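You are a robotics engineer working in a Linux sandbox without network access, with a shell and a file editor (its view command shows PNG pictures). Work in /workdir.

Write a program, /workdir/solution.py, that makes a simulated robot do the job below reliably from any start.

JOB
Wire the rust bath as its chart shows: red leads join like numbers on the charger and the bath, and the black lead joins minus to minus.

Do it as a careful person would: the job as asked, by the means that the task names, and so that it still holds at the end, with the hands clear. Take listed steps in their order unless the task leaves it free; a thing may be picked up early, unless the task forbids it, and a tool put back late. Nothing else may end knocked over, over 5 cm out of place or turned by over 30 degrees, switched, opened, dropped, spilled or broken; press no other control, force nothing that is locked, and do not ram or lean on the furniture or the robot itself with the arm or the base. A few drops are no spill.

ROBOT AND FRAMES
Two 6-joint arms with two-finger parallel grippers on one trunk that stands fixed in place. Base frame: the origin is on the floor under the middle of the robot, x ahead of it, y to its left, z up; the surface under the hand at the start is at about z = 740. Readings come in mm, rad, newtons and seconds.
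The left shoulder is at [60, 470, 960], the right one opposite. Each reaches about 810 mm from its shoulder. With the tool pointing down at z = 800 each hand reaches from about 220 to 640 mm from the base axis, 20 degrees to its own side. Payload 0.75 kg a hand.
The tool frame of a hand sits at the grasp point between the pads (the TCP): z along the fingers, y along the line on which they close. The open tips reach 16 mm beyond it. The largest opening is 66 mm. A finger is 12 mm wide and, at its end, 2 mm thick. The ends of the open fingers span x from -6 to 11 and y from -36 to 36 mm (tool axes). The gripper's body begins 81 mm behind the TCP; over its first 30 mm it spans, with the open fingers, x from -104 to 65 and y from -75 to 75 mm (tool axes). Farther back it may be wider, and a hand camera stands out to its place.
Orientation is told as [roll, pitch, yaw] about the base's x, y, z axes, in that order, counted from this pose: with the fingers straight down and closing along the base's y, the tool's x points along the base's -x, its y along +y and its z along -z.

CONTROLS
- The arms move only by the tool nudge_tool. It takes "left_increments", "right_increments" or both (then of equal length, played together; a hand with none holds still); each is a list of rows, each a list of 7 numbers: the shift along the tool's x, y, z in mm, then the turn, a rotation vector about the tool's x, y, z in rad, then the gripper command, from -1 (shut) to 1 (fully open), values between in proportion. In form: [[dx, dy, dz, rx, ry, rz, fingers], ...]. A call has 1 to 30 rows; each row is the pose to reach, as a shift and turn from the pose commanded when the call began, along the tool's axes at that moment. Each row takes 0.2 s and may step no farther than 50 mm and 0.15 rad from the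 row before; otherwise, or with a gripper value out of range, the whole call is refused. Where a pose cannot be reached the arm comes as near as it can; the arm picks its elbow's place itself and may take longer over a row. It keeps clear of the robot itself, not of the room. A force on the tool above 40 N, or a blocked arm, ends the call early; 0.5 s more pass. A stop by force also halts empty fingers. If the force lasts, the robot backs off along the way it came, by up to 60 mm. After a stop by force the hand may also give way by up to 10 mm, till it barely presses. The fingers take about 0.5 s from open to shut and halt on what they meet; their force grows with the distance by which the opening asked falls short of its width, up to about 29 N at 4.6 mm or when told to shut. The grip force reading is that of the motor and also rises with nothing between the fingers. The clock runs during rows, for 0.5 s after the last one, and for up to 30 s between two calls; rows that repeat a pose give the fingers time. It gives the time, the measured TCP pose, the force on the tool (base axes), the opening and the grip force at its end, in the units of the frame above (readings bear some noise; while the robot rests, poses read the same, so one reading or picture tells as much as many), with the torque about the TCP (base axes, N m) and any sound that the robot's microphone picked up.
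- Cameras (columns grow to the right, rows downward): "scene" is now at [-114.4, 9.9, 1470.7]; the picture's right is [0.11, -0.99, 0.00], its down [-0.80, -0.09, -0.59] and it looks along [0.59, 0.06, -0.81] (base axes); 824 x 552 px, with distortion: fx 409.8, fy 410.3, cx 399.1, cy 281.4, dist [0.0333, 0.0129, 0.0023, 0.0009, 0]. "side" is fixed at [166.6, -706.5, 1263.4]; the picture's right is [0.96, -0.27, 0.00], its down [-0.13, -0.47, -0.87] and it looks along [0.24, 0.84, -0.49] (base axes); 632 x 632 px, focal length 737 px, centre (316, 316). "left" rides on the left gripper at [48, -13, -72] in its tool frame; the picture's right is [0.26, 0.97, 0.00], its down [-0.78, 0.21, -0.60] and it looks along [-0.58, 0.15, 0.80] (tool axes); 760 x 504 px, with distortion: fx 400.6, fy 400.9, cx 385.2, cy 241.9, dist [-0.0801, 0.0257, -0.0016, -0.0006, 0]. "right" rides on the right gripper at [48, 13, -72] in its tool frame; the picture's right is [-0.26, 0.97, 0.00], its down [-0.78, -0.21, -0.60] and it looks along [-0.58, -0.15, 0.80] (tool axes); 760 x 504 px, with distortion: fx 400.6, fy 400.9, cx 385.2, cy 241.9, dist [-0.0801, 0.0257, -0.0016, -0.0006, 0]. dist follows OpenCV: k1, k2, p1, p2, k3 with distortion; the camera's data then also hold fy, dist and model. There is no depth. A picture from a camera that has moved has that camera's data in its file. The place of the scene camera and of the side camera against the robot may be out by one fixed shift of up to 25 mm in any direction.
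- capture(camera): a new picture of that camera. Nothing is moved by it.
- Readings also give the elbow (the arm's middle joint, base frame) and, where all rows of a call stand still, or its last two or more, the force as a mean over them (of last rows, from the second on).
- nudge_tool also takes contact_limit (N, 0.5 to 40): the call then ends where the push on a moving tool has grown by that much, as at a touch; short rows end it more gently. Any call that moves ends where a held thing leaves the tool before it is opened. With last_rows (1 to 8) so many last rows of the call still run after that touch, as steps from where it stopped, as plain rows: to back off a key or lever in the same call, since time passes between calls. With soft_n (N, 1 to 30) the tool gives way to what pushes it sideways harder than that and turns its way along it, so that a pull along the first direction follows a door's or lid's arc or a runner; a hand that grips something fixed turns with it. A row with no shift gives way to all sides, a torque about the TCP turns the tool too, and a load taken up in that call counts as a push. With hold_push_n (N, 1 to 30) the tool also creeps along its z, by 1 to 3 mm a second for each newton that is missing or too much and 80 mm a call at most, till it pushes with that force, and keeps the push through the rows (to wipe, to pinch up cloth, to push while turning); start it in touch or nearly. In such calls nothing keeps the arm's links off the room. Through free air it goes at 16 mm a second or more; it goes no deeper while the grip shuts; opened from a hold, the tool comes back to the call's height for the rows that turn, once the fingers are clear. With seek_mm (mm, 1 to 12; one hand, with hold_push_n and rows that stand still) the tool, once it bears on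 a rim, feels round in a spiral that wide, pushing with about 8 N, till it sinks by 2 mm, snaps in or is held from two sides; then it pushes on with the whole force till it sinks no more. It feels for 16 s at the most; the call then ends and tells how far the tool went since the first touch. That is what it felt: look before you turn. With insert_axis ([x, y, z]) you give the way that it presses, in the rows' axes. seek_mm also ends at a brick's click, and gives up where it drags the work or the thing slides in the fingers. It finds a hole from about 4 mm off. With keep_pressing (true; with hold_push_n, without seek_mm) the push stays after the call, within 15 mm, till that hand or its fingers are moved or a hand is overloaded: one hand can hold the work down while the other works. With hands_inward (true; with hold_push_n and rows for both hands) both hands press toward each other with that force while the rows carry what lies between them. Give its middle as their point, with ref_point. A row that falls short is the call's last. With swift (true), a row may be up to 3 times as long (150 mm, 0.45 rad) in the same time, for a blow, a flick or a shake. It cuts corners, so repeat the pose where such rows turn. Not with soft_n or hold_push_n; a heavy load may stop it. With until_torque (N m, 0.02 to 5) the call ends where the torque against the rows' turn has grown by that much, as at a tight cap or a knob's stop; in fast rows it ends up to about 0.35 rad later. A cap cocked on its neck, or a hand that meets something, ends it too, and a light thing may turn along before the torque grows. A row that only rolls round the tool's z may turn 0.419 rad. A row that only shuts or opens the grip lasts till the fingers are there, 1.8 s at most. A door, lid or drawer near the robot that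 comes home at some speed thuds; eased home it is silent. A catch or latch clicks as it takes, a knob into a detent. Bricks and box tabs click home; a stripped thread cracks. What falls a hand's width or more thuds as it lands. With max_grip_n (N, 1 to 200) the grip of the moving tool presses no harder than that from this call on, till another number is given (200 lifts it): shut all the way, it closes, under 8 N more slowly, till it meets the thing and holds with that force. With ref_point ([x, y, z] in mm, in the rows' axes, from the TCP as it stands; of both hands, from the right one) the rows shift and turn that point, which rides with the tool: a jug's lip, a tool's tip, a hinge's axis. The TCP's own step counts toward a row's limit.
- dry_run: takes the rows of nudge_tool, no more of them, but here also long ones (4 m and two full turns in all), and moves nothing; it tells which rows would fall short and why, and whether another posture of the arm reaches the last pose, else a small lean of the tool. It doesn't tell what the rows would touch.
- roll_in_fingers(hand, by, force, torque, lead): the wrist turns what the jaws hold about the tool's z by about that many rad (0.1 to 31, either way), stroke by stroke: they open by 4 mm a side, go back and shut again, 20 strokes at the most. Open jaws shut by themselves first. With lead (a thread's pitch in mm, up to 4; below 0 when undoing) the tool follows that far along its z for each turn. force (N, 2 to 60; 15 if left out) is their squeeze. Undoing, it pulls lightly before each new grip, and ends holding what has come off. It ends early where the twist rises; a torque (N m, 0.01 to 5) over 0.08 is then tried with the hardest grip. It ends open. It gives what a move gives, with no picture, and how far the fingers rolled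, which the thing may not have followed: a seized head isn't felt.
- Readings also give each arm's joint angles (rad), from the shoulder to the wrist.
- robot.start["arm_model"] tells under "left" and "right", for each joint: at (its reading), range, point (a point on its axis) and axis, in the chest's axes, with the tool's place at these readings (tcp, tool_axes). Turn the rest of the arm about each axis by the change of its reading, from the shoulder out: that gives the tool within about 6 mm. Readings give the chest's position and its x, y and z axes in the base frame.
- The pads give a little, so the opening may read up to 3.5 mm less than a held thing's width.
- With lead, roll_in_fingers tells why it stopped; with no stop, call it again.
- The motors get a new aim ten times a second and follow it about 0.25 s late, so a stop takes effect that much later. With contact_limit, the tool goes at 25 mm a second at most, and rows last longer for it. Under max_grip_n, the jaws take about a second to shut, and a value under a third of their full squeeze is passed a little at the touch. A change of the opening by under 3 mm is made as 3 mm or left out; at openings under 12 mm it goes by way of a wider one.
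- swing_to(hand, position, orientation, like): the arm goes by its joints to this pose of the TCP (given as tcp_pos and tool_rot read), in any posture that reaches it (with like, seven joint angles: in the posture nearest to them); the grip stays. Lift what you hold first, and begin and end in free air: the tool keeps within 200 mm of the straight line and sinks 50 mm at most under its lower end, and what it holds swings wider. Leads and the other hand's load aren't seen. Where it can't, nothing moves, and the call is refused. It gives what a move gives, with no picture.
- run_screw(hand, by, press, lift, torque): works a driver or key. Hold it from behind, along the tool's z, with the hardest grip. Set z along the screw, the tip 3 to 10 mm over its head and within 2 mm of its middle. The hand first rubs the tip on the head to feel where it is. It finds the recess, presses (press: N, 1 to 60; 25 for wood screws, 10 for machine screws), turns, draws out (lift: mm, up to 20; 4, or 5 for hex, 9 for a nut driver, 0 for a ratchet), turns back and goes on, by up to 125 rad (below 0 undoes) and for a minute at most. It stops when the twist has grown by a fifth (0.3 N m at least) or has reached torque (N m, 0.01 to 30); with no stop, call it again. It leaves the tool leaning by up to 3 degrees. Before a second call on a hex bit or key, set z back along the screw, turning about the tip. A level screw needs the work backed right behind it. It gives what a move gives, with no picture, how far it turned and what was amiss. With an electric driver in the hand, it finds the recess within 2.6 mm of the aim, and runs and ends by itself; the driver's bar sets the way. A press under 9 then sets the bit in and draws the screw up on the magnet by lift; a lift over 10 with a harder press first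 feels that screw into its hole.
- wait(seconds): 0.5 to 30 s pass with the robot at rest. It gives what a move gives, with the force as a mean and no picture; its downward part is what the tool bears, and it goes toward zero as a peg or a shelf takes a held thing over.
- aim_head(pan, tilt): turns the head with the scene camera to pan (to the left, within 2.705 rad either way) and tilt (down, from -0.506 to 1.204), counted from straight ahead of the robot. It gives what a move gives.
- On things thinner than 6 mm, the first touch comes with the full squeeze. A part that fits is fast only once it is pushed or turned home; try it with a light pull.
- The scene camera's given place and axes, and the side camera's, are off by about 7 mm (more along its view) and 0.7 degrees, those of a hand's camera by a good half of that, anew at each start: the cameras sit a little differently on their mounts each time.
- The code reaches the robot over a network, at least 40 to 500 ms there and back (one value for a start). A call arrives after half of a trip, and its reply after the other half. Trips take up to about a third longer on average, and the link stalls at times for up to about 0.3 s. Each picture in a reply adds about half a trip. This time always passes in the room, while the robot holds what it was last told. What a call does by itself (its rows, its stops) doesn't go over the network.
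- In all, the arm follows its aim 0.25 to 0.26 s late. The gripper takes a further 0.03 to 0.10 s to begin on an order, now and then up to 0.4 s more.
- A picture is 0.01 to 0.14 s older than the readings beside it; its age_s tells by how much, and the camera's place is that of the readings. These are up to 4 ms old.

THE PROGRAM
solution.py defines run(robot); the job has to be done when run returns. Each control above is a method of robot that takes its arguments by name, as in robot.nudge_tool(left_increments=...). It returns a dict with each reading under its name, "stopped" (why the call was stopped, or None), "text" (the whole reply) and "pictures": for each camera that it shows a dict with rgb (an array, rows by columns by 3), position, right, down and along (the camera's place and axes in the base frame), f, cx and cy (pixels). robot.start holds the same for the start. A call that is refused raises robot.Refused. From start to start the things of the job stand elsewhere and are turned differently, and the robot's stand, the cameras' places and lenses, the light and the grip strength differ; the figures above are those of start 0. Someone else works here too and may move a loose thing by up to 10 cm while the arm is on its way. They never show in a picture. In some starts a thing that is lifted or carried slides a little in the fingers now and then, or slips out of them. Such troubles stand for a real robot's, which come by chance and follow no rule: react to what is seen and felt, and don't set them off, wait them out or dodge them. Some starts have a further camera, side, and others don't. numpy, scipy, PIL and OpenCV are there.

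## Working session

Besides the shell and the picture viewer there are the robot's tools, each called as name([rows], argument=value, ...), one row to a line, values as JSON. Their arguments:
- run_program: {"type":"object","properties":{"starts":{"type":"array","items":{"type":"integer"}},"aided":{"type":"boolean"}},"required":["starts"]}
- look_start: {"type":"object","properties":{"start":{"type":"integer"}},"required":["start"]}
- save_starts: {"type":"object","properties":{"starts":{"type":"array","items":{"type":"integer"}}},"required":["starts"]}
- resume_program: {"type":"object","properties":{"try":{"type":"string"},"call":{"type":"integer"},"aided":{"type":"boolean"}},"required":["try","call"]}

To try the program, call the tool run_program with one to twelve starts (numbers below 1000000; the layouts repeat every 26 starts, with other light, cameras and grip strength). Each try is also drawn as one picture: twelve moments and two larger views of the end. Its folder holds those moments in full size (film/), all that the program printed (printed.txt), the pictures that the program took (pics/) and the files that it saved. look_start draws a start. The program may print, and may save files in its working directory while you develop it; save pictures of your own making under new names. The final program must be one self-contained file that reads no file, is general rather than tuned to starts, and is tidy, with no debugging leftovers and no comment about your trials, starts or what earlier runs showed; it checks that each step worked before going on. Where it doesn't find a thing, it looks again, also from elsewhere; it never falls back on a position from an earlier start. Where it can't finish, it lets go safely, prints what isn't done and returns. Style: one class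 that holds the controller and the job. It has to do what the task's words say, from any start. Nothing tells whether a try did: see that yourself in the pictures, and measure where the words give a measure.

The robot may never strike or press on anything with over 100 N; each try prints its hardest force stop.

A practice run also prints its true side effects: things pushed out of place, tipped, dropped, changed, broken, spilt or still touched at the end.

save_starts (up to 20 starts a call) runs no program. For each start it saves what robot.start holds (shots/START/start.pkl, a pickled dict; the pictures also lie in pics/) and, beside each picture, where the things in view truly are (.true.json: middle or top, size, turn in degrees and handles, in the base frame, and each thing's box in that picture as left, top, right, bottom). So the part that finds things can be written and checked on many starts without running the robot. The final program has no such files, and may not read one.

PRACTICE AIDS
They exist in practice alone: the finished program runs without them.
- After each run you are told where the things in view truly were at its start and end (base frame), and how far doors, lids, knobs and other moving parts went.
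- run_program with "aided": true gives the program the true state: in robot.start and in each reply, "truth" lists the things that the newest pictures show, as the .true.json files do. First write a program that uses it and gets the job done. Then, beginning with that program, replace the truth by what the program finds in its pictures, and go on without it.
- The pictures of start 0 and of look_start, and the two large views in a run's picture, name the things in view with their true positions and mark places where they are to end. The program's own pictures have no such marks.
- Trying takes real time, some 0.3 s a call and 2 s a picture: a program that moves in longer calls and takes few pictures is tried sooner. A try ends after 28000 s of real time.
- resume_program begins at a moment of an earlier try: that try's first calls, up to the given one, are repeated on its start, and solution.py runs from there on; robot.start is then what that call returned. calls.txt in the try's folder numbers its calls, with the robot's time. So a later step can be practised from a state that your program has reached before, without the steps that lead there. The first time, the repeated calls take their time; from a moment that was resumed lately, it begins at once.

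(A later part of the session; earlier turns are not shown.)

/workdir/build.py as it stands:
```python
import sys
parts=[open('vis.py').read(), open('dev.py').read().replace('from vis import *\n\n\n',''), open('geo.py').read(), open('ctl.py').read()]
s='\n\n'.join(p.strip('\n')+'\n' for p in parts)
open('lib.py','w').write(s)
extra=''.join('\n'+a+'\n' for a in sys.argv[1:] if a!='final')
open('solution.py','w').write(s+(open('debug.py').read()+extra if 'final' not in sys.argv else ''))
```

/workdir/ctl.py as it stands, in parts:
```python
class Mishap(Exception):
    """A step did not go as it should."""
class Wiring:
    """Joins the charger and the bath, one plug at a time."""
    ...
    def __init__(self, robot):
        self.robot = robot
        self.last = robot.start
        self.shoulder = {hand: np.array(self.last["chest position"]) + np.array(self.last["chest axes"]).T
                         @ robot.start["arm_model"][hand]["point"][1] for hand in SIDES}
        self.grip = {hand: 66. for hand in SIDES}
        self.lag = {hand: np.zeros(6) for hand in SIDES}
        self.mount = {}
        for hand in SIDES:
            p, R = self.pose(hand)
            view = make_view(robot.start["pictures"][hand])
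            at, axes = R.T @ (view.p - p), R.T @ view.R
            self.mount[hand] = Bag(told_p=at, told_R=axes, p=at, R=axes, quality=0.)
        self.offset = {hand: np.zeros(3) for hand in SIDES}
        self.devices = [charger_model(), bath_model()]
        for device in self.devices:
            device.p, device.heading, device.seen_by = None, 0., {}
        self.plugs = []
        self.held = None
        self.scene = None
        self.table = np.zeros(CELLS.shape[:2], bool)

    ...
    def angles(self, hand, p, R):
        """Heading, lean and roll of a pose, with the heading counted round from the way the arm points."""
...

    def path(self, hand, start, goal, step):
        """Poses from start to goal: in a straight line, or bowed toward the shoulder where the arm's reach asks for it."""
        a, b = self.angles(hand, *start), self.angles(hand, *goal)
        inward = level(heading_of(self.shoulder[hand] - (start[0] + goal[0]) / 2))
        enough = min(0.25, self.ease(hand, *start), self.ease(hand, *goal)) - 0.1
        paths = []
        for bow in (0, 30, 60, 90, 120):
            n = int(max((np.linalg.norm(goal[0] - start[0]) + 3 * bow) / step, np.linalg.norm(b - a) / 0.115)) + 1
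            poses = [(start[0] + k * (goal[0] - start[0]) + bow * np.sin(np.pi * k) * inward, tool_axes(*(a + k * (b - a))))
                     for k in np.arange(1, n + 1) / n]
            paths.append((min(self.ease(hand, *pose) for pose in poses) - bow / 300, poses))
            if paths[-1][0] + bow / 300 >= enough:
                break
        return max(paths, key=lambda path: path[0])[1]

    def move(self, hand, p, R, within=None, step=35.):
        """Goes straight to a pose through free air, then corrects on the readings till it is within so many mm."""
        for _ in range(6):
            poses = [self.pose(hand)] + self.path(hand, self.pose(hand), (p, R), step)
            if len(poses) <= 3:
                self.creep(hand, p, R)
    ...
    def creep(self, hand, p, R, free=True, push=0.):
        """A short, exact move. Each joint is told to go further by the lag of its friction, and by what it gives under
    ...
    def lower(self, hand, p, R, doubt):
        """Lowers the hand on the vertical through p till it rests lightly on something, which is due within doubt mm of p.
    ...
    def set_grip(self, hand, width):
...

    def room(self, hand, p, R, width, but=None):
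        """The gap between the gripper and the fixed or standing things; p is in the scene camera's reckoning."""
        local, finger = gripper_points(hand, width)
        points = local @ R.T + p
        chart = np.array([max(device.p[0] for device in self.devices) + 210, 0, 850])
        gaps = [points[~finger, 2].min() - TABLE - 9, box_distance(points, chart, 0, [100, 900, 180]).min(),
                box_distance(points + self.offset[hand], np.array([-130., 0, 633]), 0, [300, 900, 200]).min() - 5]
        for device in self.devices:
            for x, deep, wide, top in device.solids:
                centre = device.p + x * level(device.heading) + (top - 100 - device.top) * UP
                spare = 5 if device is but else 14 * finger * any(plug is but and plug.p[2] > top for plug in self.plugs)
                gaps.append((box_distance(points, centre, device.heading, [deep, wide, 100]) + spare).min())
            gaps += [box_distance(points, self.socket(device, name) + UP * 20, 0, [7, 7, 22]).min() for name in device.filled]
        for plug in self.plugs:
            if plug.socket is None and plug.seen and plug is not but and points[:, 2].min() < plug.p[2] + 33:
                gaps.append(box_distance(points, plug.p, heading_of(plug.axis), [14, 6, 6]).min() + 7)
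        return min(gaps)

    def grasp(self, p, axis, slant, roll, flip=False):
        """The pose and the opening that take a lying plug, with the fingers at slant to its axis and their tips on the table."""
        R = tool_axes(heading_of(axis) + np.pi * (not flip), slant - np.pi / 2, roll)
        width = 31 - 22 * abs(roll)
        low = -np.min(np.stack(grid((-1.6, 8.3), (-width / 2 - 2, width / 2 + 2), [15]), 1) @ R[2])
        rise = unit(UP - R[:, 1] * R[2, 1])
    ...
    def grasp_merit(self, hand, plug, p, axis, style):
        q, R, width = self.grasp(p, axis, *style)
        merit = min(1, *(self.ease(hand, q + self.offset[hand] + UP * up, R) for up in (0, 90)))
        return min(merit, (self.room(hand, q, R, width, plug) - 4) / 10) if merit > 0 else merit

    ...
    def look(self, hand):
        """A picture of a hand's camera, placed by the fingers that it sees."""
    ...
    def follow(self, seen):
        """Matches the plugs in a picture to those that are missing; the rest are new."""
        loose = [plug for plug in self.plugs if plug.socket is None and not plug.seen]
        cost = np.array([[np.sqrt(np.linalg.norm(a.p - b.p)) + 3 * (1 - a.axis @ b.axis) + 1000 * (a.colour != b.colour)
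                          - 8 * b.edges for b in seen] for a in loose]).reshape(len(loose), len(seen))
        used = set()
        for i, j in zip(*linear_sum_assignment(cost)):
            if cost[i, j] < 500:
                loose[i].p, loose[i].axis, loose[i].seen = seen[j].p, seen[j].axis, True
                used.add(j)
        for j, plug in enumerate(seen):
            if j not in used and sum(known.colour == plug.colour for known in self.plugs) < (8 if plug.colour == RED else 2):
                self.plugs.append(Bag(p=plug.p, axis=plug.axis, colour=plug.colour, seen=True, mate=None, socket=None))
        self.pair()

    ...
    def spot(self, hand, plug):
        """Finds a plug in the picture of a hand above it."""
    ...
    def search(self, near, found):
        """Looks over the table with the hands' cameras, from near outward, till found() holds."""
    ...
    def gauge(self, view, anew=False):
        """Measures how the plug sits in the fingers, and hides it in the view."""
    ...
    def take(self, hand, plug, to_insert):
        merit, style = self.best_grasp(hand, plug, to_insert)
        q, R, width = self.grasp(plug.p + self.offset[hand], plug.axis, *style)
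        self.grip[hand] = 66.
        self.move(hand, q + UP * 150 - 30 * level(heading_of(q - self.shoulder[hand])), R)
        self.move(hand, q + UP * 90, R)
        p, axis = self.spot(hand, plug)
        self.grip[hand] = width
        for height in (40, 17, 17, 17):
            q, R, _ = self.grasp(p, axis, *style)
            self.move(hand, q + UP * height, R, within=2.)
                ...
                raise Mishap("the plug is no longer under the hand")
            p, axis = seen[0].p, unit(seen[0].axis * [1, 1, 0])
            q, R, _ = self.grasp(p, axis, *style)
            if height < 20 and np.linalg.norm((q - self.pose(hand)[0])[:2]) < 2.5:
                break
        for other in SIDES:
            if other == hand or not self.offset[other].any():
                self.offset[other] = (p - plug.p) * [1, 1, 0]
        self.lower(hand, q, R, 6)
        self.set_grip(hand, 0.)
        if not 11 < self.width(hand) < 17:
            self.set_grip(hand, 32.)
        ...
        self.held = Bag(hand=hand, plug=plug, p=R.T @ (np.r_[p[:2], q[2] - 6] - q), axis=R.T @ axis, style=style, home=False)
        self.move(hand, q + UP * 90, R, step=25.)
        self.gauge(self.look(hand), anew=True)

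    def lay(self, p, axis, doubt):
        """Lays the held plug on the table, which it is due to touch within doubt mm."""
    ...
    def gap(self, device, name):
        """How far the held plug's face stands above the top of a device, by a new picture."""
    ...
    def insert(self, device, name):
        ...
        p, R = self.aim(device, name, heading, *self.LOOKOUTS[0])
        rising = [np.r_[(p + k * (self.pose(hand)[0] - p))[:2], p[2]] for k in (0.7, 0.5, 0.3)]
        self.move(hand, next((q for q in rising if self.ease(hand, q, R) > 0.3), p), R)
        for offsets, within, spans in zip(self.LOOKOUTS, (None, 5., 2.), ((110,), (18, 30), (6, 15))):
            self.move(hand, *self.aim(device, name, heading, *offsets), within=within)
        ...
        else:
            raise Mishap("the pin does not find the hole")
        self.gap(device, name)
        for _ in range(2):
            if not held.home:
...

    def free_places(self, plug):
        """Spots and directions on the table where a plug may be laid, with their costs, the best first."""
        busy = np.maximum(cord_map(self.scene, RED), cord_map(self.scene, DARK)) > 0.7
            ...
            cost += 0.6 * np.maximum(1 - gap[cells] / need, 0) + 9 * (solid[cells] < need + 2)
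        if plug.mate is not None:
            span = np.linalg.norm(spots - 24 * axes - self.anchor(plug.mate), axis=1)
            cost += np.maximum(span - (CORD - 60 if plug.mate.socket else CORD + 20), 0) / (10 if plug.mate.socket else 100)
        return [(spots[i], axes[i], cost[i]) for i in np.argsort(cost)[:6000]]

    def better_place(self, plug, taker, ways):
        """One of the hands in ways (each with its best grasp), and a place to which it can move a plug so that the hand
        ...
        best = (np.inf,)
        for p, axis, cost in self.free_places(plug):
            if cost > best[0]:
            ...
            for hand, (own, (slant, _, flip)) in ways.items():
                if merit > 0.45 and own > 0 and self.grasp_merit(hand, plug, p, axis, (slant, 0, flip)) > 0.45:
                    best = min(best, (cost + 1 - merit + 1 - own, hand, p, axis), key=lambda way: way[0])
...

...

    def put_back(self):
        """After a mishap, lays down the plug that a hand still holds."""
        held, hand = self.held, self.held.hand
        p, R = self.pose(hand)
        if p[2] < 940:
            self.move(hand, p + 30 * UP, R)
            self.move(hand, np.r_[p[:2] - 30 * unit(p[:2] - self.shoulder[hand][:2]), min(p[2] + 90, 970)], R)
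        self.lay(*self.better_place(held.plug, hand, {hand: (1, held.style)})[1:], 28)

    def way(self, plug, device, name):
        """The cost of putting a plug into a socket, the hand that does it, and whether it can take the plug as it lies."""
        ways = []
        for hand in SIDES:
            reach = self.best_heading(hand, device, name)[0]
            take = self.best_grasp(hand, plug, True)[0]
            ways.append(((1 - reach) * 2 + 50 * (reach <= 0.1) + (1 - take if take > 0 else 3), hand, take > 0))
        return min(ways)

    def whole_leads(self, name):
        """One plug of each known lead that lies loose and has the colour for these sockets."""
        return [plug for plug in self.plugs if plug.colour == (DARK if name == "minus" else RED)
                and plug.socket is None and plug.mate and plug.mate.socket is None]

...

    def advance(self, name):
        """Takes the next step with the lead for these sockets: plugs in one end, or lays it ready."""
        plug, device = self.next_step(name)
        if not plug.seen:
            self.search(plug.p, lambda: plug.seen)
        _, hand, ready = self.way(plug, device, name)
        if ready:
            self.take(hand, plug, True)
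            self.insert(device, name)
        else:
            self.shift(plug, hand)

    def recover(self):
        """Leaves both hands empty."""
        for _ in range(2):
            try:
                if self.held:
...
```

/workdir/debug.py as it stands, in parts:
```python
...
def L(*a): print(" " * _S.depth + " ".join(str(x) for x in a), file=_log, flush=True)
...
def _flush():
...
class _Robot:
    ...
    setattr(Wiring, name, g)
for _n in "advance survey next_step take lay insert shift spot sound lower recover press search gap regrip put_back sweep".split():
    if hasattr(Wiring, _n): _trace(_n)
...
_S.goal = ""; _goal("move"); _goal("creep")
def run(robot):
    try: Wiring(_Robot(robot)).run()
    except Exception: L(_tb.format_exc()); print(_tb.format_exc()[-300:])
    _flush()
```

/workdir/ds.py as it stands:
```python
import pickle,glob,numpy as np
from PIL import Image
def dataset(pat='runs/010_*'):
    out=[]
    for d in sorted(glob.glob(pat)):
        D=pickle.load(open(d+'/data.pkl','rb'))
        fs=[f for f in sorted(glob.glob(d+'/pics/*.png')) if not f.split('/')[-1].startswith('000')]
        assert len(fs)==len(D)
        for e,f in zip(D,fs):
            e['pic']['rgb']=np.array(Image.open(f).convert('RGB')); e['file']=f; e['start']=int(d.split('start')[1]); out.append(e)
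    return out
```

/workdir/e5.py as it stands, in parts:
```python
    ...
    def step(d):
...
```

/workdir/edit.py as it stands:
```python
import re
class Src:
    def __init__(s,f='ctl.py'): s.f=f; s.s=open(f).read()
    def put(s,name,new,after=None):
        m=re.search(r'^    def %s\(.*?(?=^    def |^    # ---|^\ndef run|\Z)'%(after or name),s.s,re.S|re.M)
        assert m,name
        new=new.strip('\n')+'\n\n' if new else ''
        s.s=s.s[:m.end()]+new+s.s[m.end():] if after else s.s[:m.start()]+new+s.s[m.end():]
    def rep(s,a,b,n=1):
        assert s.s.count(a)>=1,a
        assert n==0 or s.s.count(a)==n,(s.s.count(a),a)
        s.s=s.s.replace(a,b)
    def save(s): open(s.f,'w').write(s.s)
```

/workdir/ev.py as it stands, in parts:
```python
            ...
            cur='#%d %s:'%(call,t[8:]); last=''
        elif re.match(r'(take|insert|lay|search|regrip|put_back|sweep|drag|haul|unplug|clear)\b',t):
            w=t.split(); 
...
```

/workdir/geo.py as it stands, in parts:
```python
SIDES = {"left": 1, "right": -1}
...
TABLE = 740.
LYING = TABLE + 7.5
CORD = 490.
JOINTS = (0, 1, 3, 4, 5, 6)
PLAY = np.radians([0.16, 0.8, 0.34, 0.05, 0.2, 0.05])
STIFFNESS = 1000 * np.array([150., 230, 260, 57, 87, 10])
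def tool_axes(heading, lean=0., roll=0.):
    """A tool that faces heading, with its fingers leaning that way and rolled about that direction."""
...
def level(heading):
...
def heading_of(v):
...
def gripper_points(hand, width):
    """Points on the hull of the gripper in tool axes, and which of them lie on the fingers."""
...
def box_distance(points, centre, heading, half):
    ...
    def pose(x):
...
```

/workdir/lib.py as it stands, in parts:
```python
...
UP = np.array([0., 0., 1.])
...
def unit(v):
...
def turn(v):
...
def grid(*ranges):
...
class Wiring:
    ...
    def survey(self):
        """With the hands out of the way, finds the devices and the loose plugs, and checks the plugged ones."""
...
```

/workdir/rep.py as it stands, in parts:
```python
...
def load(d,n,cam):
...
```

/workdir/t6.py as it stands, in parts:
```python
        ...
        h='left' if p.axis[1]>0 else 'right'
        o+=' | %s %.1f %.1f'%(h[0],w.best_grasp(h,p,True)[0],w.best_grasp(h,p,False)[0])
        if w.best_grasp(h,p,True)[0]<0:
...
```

```bash
cd /workdir && python3 - <<'EOF'
from edit import Src
s=Src()
s.put('path','''
    def path(self, hand, start, goal, step):
        """Poses from start to goal: in a straight line, or bowed toward the shoulder and upward as reach and room ask."""
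        a, b = self.angles(hand, *start), self.angles(hand, *goal)
        inward, far = level(heading_of(self.shoulder[hand] - (start[0] + goal[0]) / 2)), np.linalg.norm(goal[0] - start[0])

        def comfort(poses):
            return np.min([(self.ease(hand, p, R), self.room(hand, p - self.offset[hand], R, self.grip[hand]) / 100) for p, R in poses], 0)

        enough, paths = np.minimum(comfort([start, goal]), 0.3) - [0.12, 0.04], []
        for bow in sorted((x * inward + z * UP for x in (0, 30, 60, 100) for z in (0, 35, 70)), key=np.linalg.norm):
            n = int(max((far + 3 * np.linalg.norm(bow)) / step, np.linalg.norm(b - a) / 0.115)) + 1
            poses = [(start[0] + k * (goal[0] - start[0]) + bow * np.sin(np.pi * k), tool_axes(*(a + k * (b - a))))
                     for k in np.arange(1, n + 1) / n]
            spare = (comfort(poses) - enough).min()
            if spare >= 0 or far < 100:
                return poses
            paths.append((spare - np.linalg.norm(bow) / 1000, poses))
        return max(paths, key=lambda path: path[0])[1]
''')
s.put('room','''
    def room(self, hand, p, R, width, but=None):
        """The gap between the gripper and the fixed or standing things, leaving aside the plug or device that it works on;
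        p is in the scene camera's reckoning."""
        local, finger = gripper_points(hand, width)
        points = local @ R.T + p
        gaps = [points[~finger, 2].min() - TABLE - 9,
                box_distance(points + self.offset[hand], np.array([-130., 0, 633]), 0, [300, 900, 200]).min() - 5]
        for device in self.devices:
            if device.p is None:
                continue
            doubt = -5 if device is but else 0.08 * np.linalg.norm(local - [0, 0, 15], axis=1)
            for x, deep, wide, top in device.solids:
                centre = device.p + x * level(device.heading) + (top - 100 - device.top) * UP
                resting = finger * any(plug is but and plug.p[2] > top for plug in self.plugs)
                gaps.append((box_distance(points, centre, device.heading, [deep, wide, 100]) - doubt + 16 * resting).min())
            gaps += [box_distance(points, self.socket(device, name) + UP * 20, 0, [7, 7, 22]).min() for name in device.filled]
            gaps.append(box_distance(points, np.array([device.p[0] + 240, 0, 850]), 0, [100, 900, 180]).min())
        for plug in self.plugs:
            if plug.socket is None and plug.seen and plug is not but and points[:, 2].min() < plug.p[2] + 33:
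                gaps.append(box_distance(points, plug.p, heading_of(plug.axis), [14, 6, 6]).min() + 7)
        return min(gaps)
''')
s.rep("return min(merit, (self.room(hand, q, R, width, plug) - 4) / 10) if merit > 0 else merit","return min(merit, (self.room(hand, q, R, width, plug) - 2) / 12) if merit > 0 else merit")
s.put('best_grasp','''
    def best_grasp(self, hand, plug, to_insert, at=None):
        """The best way for a hand to take a plug, as it lies or at another pose, as (merit, style); merit is below 0 if
        there is none. Ways that have failed count less."""
        if to_insert:
            styles = [(self.SLANT + more, roll, False) for more in (0, 0.08) for roll in (0, -0.13, 0.13)]
        else:
            styles = [(slant, roll, flip) for slant in (np.pi / 2, 1.25) for roll in (0, -0.13, 0.13, -0.24, 0.24, -0.33, 0.33)
                      for flip in (False, True)]
        return max((self.grasp_merit(hand, plug, *(at or (plug.p, plug.axis)), style) * 0.4 ** plug.tried.count((hand, style))
                    * (1 - 1.8 * abs(style[1]) - 0.8 * abs(style[0] - styles[0][0])), style) for style in styles)
''')
s.rep("seen=True, mate=None, socket=None))","seen=True, mate=None, socket=None, tried=[]))")
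s.rep('''        merit, style = self.best_grasp(hand, plug, to_insert)
''','''        _, style = self.best_grasp(hand, plug, to_insert)
        plug.tried.append((hand, style))
''')
s.rep('''        self.lower(hand, q, R, 6)
        self.set_grip(hand, 0.)
''','''        if self.lower(hand, q, R, 6) > 11:
            raise Mishap("the fingers do not get down to the plug")
        self.set_grip(hand, 0.)
''')
s.rep('''        self.move(hand, q + UP * 90, R, step=25.)
        self.gauge(self.look(hand), anew=True)
''','''        self.move(hand, q + UP * 85 - 15 * axis, R, step=25.)
        plug.tried = []
        self.gauge(self.look(hand), anew=True)
''')
s.put('gap','')
s.rep("        self.gap(device, name)\n","")
s.rep('''        rising = [np.r_[(p + k * (self.pose(hand)[0] - p))[:2], p[2]] for k in (0.7, 0.5, 0.3)]
        self.move(hand, next((q for q in rising if self.ease(hand, q, R) > 0.3), p), R)
''','''        before = [p + [-back, 0, -15] for back in (70, 45, 20)]
        self.move(hand, next((q for q in before if self.ease(hand, q, R) > 0.3), p), R)
''')
s.put('rake','''
    def rake(self, plug):
        """Draws a plug out with the fingertips from where it lies too close to something to be gripped."""
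        ways = []
        for heading in heading_of(plug.axis) + np.array([1.1, 1.57, 2.04, -1.1, -1.57, -2.04]):
            out = -level(heading)
            if max(self.best_grasp(hand, plug, False, (plug.p + 65 * out, plug.axis))[0] for hand in SIDES) <= 0:
                continue
            for hand in SIDES:
                for lean, beyond in zip(*grid((0.15, 0.3, 0.45, 0.6), (16, 11, 6))):
                    R = tool_axes(heading, lean)
                    grasp = -beyond * out - 7 * UP - R @ [8.3, 0, 15]
                    ease = min(self.ease(hand, plug.p + self.offset[hand] + grasp + more, R) for more in (0, 70 * out, 60 * (out + UP)))
                    merit = min(1, ease, (self.room(hand, plug.p + grasp, R, 12, plug) + 1) / 5)
                    ways.append((merit * (beyond / 16 - 0.4 * lean + 0.2 * abs(np.cross(out, plug.axis)[2])), hand, grasp, R, out))
        merit, hand, grasp, R, out = max(ways, key=lambda way: way[0], default=(0,) * 5)
        if merit <= 0:
            raise Mishap("the plug is out of the hands' reach")
        for height in (130, 60):
            self.move(hand, plug.p + self.offset[hand] + grasp + 60 * out + height * UP, R, within=8.)
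        q = self.spot(hand, plug)[0] * [1, 1, 0] + plug.p[2] * UP + grasp
        self.grip[hand] = 12.
        self.move(hand, q + 26 * UP, R, within=2.)
        q = q + (self.lower(hand, q, R, 12) + 1) * UP
        for far in range(10, 81, 10):
            self.creep(hand, q + far * out, R)
        self.move(hand, q + 70 * (out + UP), R)
        plug.p, plug.tried = plug.p + 65 * out, []
''',after='lay')
s.rep('''    def free_places(self, plug):
        """Spots and directions on the table where a plug may be laid, with their costs, the best first."""''','''    def free_places(self, plug, anchor):
        """Spots and directions on the table where a plug may be laid, with their costs, the best first; anchor is the socket
        of the lead's other end."""''')
s.rep('''        if plug.mate is not None:
            span = np.linalg.norm(spots - 24 * axes - self.anchor(plug.mate), axis=1)
            cost += np.maximum(span - (CORD - 60 if plug.mate.socket else CORD + 20), 0) / (10 if plug.mate.socket else 100)
''','''        rear = spots - 24 * axes
        if anchor is not None:
            span = np.linalg.norm((rear - anchor)[:, :2], axis=1)
            cost += np.maximum(span - SLACK, 0) / 50 + 9 * (span > SLACK + 70)
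        if plug.mate.socket is None:
            cost += np.maximum(np.linalg.norm(rear - plug.mate.p, axis=1) - (CORD - 30), 0) / 70
''')
s.put('anchor','')
s.rep("def better_place(self, plug, taker, ways):","def better_place(self, plug, taker, ways, anchor):")
s.rep("in self.free_places(plug):","in self.free_places(plug, anchor):")
s.rep("if merit > 0.45 and own > 0 and","if merit > 0.6 and own > 0 and")
s.put('shift','''
    def shift(self, plug, taker, anchor):
        ways = {hand: self.best_grasp(hand, plug, False) for hand in SIDES}
        if max(ways.values())[0] < 0.06:
            return self.rake(plug)
        hand, p, axis = self.better_place(plug, taker, ways, anchor)
        self.take(hand, plug, False)
        self.lay(p, axis, 12)
''')
s.put('put_back','''
    def put_back(self):
        """After a mishap, lays down the plug that a hand still holds, which may have to be twisted out of a socket first."""
        held, hand = self.held, self.held.hand
        start, R = self.pose(hand)
        if start[2] < 940:
            for i, pull in enumerate(range(2, 28, 3)):
                Q = turn(UP * 0.07 * (-1) ** i) @ R
                self.creep(hand, np.r_[start[:2], self.pose(hand)[0][2] + 4] + (R - Q) @ held.p, Q, free=False, push=-pull)
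                if self.pose(hand)[0][2] > start[2] + 18:
                    break
            self.creep(hand, *self.pose(hand), free=False)
            self.move(hand, np.r_[start[:2] - 30 * unit(start[:2] - self.shoulder[hand][:2]), min(start[2] + 90, 970)], R)
        anchor = self.socket(*held.plug.mate.socket) if held.plug.mate.socket else None
        self.lay(*self.better_place(held.plug, hand, {hand: (1, held.style)}, anchor)[1:], 28)
''')
s.rep("(1 - take if take > 0 else 3), hand, take > 0))","(1 - take if take > 0.2 else 3), hand, take > 0.2))")
s.put('next_step','''
    def choose_lead(self, name):
        """One plug of the lead for these sockets: the farthest loose lead of the right colour, and from then on the same."""
        if name not in self.leads:
            if not self.whole_leads(name):
                self.search(np.array([200, self.devices[0].p[1] + 130, LYING]), lambda: self.whole_leads(name))
            self.leads[name] = max(self.whole_leads(name), key=lambda plug: plug.p[0] + plug.mate.p[0])
        return self.leads[name]

    def next_step(self, name):
        """The plug to put in next for these sockets, the device that it goes into, and the device for its other end."""
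        one, steps = self.choose_lead(name), []
        for plug in (one, one.mate):
            for device, other in (self.devices, self.devices[::-1]):
                if plug.mate.socket and plug.mate.socket[0] is other:
                    return plug, device, other
                carry, pull = (np.linalg.norm((self.socket(device, name) - end.p)[:2]) for end in (plug, plug.mate))
                steps.append((self.way(plug, device, name)[0] + self.way(plug.mate, other, name)[0] + max(pull - SLACK, 0) / 100
                              + (carry + np.linalg.norm(self.socket(other, name) - plug.mate.p)) / 100 + 5 * (not plug.seen), plug, device, other))
        return min(steps, key=lambda step: step[0])[1:]

    def dragged_well(self, plug, socket):
        """Whether a plug can still be picked up after its other end has dragged it toward a socket."""
        away = (plug.p - socket) * [1, 1, 0]
        pull = max(np.linalg.norm(away) - SLACK, 0)
        at = (plug.p - pull * unit(away), unit(plug.axis + pull / 40 * unit(away)))
        return pull < 15 or max(self.best_grasp(hand, plug, False, at)[0] for hand in SIDES) > 0.5
''')
s.put('advance','''
    def advance(self, name):
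        """Takes the next step with the lead for these sockets: plugs in one end, or lays one ready."""
        plug, device, other = self.next_step(name)
        if not plug.seen:
            self.search(plug.p, lambda: plug.seen)
        mate, socket = plug.mate, self.socket(device, name)
        _, hand, ready = self.way(plug, device, name)
        if not ready:
            self.shift(plug, hand, self.socket(other, name))
        elif mate.seen and not mate.tried and not self.dragged_well(mate, socket):
            self.shift(mate, self.way(mate, other, name)[1], socket)
        else:
            self.take(hand, plug, True)
            self.insert(device, name)
''')
s.rep('''                and plug.socket is None and plug.mate and plug.mate.socket is None]''','''                and plug.mate and not any(end is plug or end is plug.mate for end in self.leads.values())]''')
s.rep('''"""One plug of each known lead that lies loose and has the colour for these sockets."""''','''"""The plugs of the known leads that are not yet spoken for and have the colour for these sockets."""''')
s.rep("        self.plugs = []\n","        self.plugs = []\n        self.leads = {}\n")
s.save()
g=Src('geo.py'); g.rep("CORD = 490.\n","CORD = 490.\nSLACK = 320.\n"); g.save()
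d=Src('debug.py')
d.rep("search gap regrip put_back sweep","search rake regrip put_back sweep")
d.rep('''def run(robot):
    try: Wiring(_Robot(robot)).run()
    except Exception: L(_tb.format_exc()); print(_tb.format_exc()[-300:])
    _flush()''','''_print = print; LIMIT = 4; _S.mishaps = 0
class _Enough(Exception): pass
def print(*a):
    L(*a)
    if str(a[0]).startswith("lead "):
        _S.mishaps += 1
        if _S.mishaps > LIMIT: raise _Enough()
    if str(a[0]).startswith(("not wired", "all five")): _print(*a, "mishaps", _S.mishaps)
_sg = Wiring.set_grip
def _set_grip(self, hand, width):
    if width == 26. and "truth" in self.robot.start: L("gap"); self.look(hand); L("= 0 ")
    _sg(self, hand, width)
Wiring.set_grip = _set_grip
def run(robot):
    try: Wiring(_Robot(robot)).run()
    except _Enough: _print("gave up")
    except Exception: L(_tb.format_exc()); _print(_tb.format_exc()[-300:])
    _flush()''')
d.save()
EOF
sed -i 's/|drag|haul/|rake|drag|haul/; s/cur+=. gap.+t\[2:-1\]; last/last/' ev.py; python3 build.py && python3 -c "import lib"; cat t6.py | head -50
```

```text
from lib import *
from ds import dataset
from montage import montage
from PIL import Image,ImageDraw
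import pickle,time
np.set_printoptions(precision=1,suppress=True,linewidth=200); ims=[]
for e in dataset():
    if e['tag']!='survey': continue
    st=pickle.load(open(f"shots/{e['start']}/start.pkl",'rb'))
    w=Wiring(Bag(start=st,capture=lambda camera:{'pictures':{'scene':e['pic']}},aim_head=lambda **k:st)); w.park=lambda h:0
    w.survey(); im=Image.fromarray(w.scene.rgb); d=ImageDraw.Draw(im); o=str(e['start'])
    for p in sorted(w.plugs,key=lambda p:-p.p[0])[:4]:
        h='left' if p.axis[1]>0 else 'right'
        o+=' | %s %.1f %.1f'%(h[0],w.best_grasp(h,p,True)[0],w.best_grasp(h,p,False)[0])
        if w.best_grasp(h,p,True)[0]<0:
            t=time.time()
            try:
                c,hh,q,a=w.better_place(p,h); o+=' c%.1f %.1fs'%(c,time.time()-t)
                u=project(w.scene,np.array([p.p,q-24*a,q+14*a,q+30*a])); d.line([*u[0],*u[1]],fill='cyan'); d.line([*u[1],*u[2]],fill='blue',width=5); d.line([*u[2],*u[3]],fill='yellow',width=2)
            except Mishap: o+=' NONE'
    print(o); ims.append(im)
montage(ims,'v/a.png',3,crop=(190,170,640,420),w=600)
```

```bash
cd /workdir && for d in runs/023_*; do echo $d $(ls $d/o*.jpg | wc -l) $(stat -c %y $d/o004.jpg $d/o034.jpg $d/log.txt 2>/dev/null | cut -c12-19) ; done; du -sh runs; df -h . | tail -1; rm -rf runs/00[0-9]_* runs/01[2-6]_* runs/01[89]_* runs/02[0-2]_*; python3 - <<'EOF'
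import time,pickle,cProfile,pstats
from lib import *
from ds import dataset
for e in dataset():
    if e['tag']!='survey': continue
    st=pickle.load(open(f"shots/{e['start']}/start.pkl",'rb'))
    w=Wiring(Bag(start=st,capture=lambda camera:{'pictures':{'scene':e['pic']}},aim_head=lambda **k:st)); w.park=lambda h:0
    t=time.time(); w.survey(); t1=time.time(); w.survey(); t2=time.time(); plug,dev,oth=w.next_step('2'); t3=time.time()
    r=w.way(plug,dev,'2'); o=''
    for pl,a,b in ((plug,dev,oth),(plug.mate,oth,dev)):
        c,h,ready=w.way(pl,a,'2'); ways={hand: w.best_grasp(hand, pl, False) for hand in SIDES}
        o+=' | %s %s %s %s pick %.2f drag %s'%(pl.p[:2].round(),a.name,h,ready,max(ways.values())[0],w.dragged_well(pl,w.socket(b,'2')))
        try: q=w.better_place(pl,h,ways,w.socket(b,'2')); o+=' -> %s %s %d'%(q[0],q[1][:2].round(),np.degrees(heading_of(q[2])))
        except Mishap: o+=' NONE'
    print(e['start'],'%.1f %.1f %.1f %.1f'%(t1-t,t2-t1,t3-t2,time.time()-t3),o)
EOF
```

```text
runs/023_start0 129 02:27:27 02:28:18 02:47:29
runs/023_start1 396 02:27:22 03:36:13
runs/023_start20 227 02:27:33 03:18:55
runs/023_start3 241 02:27:23 03:19:20
runs/023_start6 226 02:27:32 03:03:47
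runs/023_start7 192 02:27:24 02:28:17 03:26:04
1.5G	runs
/dev/vda        252G  3.0G   79G   4% /
15 2.0 1.2 0.4 2.8  | [ 419. -205.] bath left False pick 0.38 drag False -> right [265. -38.] -96 | [467. 335.] charger left False pick 0.75 drag True -> left [272. 142.] 96
17 1.8 0.9 0.4 2.4  | [ 546. -243.] bath left False pick 0.74 drag False -> right [370. -38.] -108 | [503. 281.] charger left False pick 0.18 drag True -> left [370. 210.] 108
20 1.8 1.0 0.5 1.5  | [ 513. -124.] bath left False pick 0.74 drag False -> right [392.  52.] -84 | [489. 413.] charger left False pick 0.51 drag True -> left [408. 345.] 96
22 1.9 1.1 0.4 2.1  | [ 419. -264.] bath right False pick 0.23 drag False -> right [ 348. -142.] -72 | [415. 253.] charger left False pick 0.69 drag True -> left [295. 195.] 84
3 2.0 1.1 0.4 1.1  | [ 454. -185.] bath left False pick 0.30 drag False -> right [332. -30.] -108 | [461. 342.] charger left False pick 0.67 drag True -> left [348. 112.] 59
6 1.9 1.0 0.3 1.2  | [ 443. -304.] bath right False pick 1.00 drag False -> right [ 415. -142.] -36 | [464. 232.] charger left False pick 0.55 drag True -> left [408. 165.] 84
```

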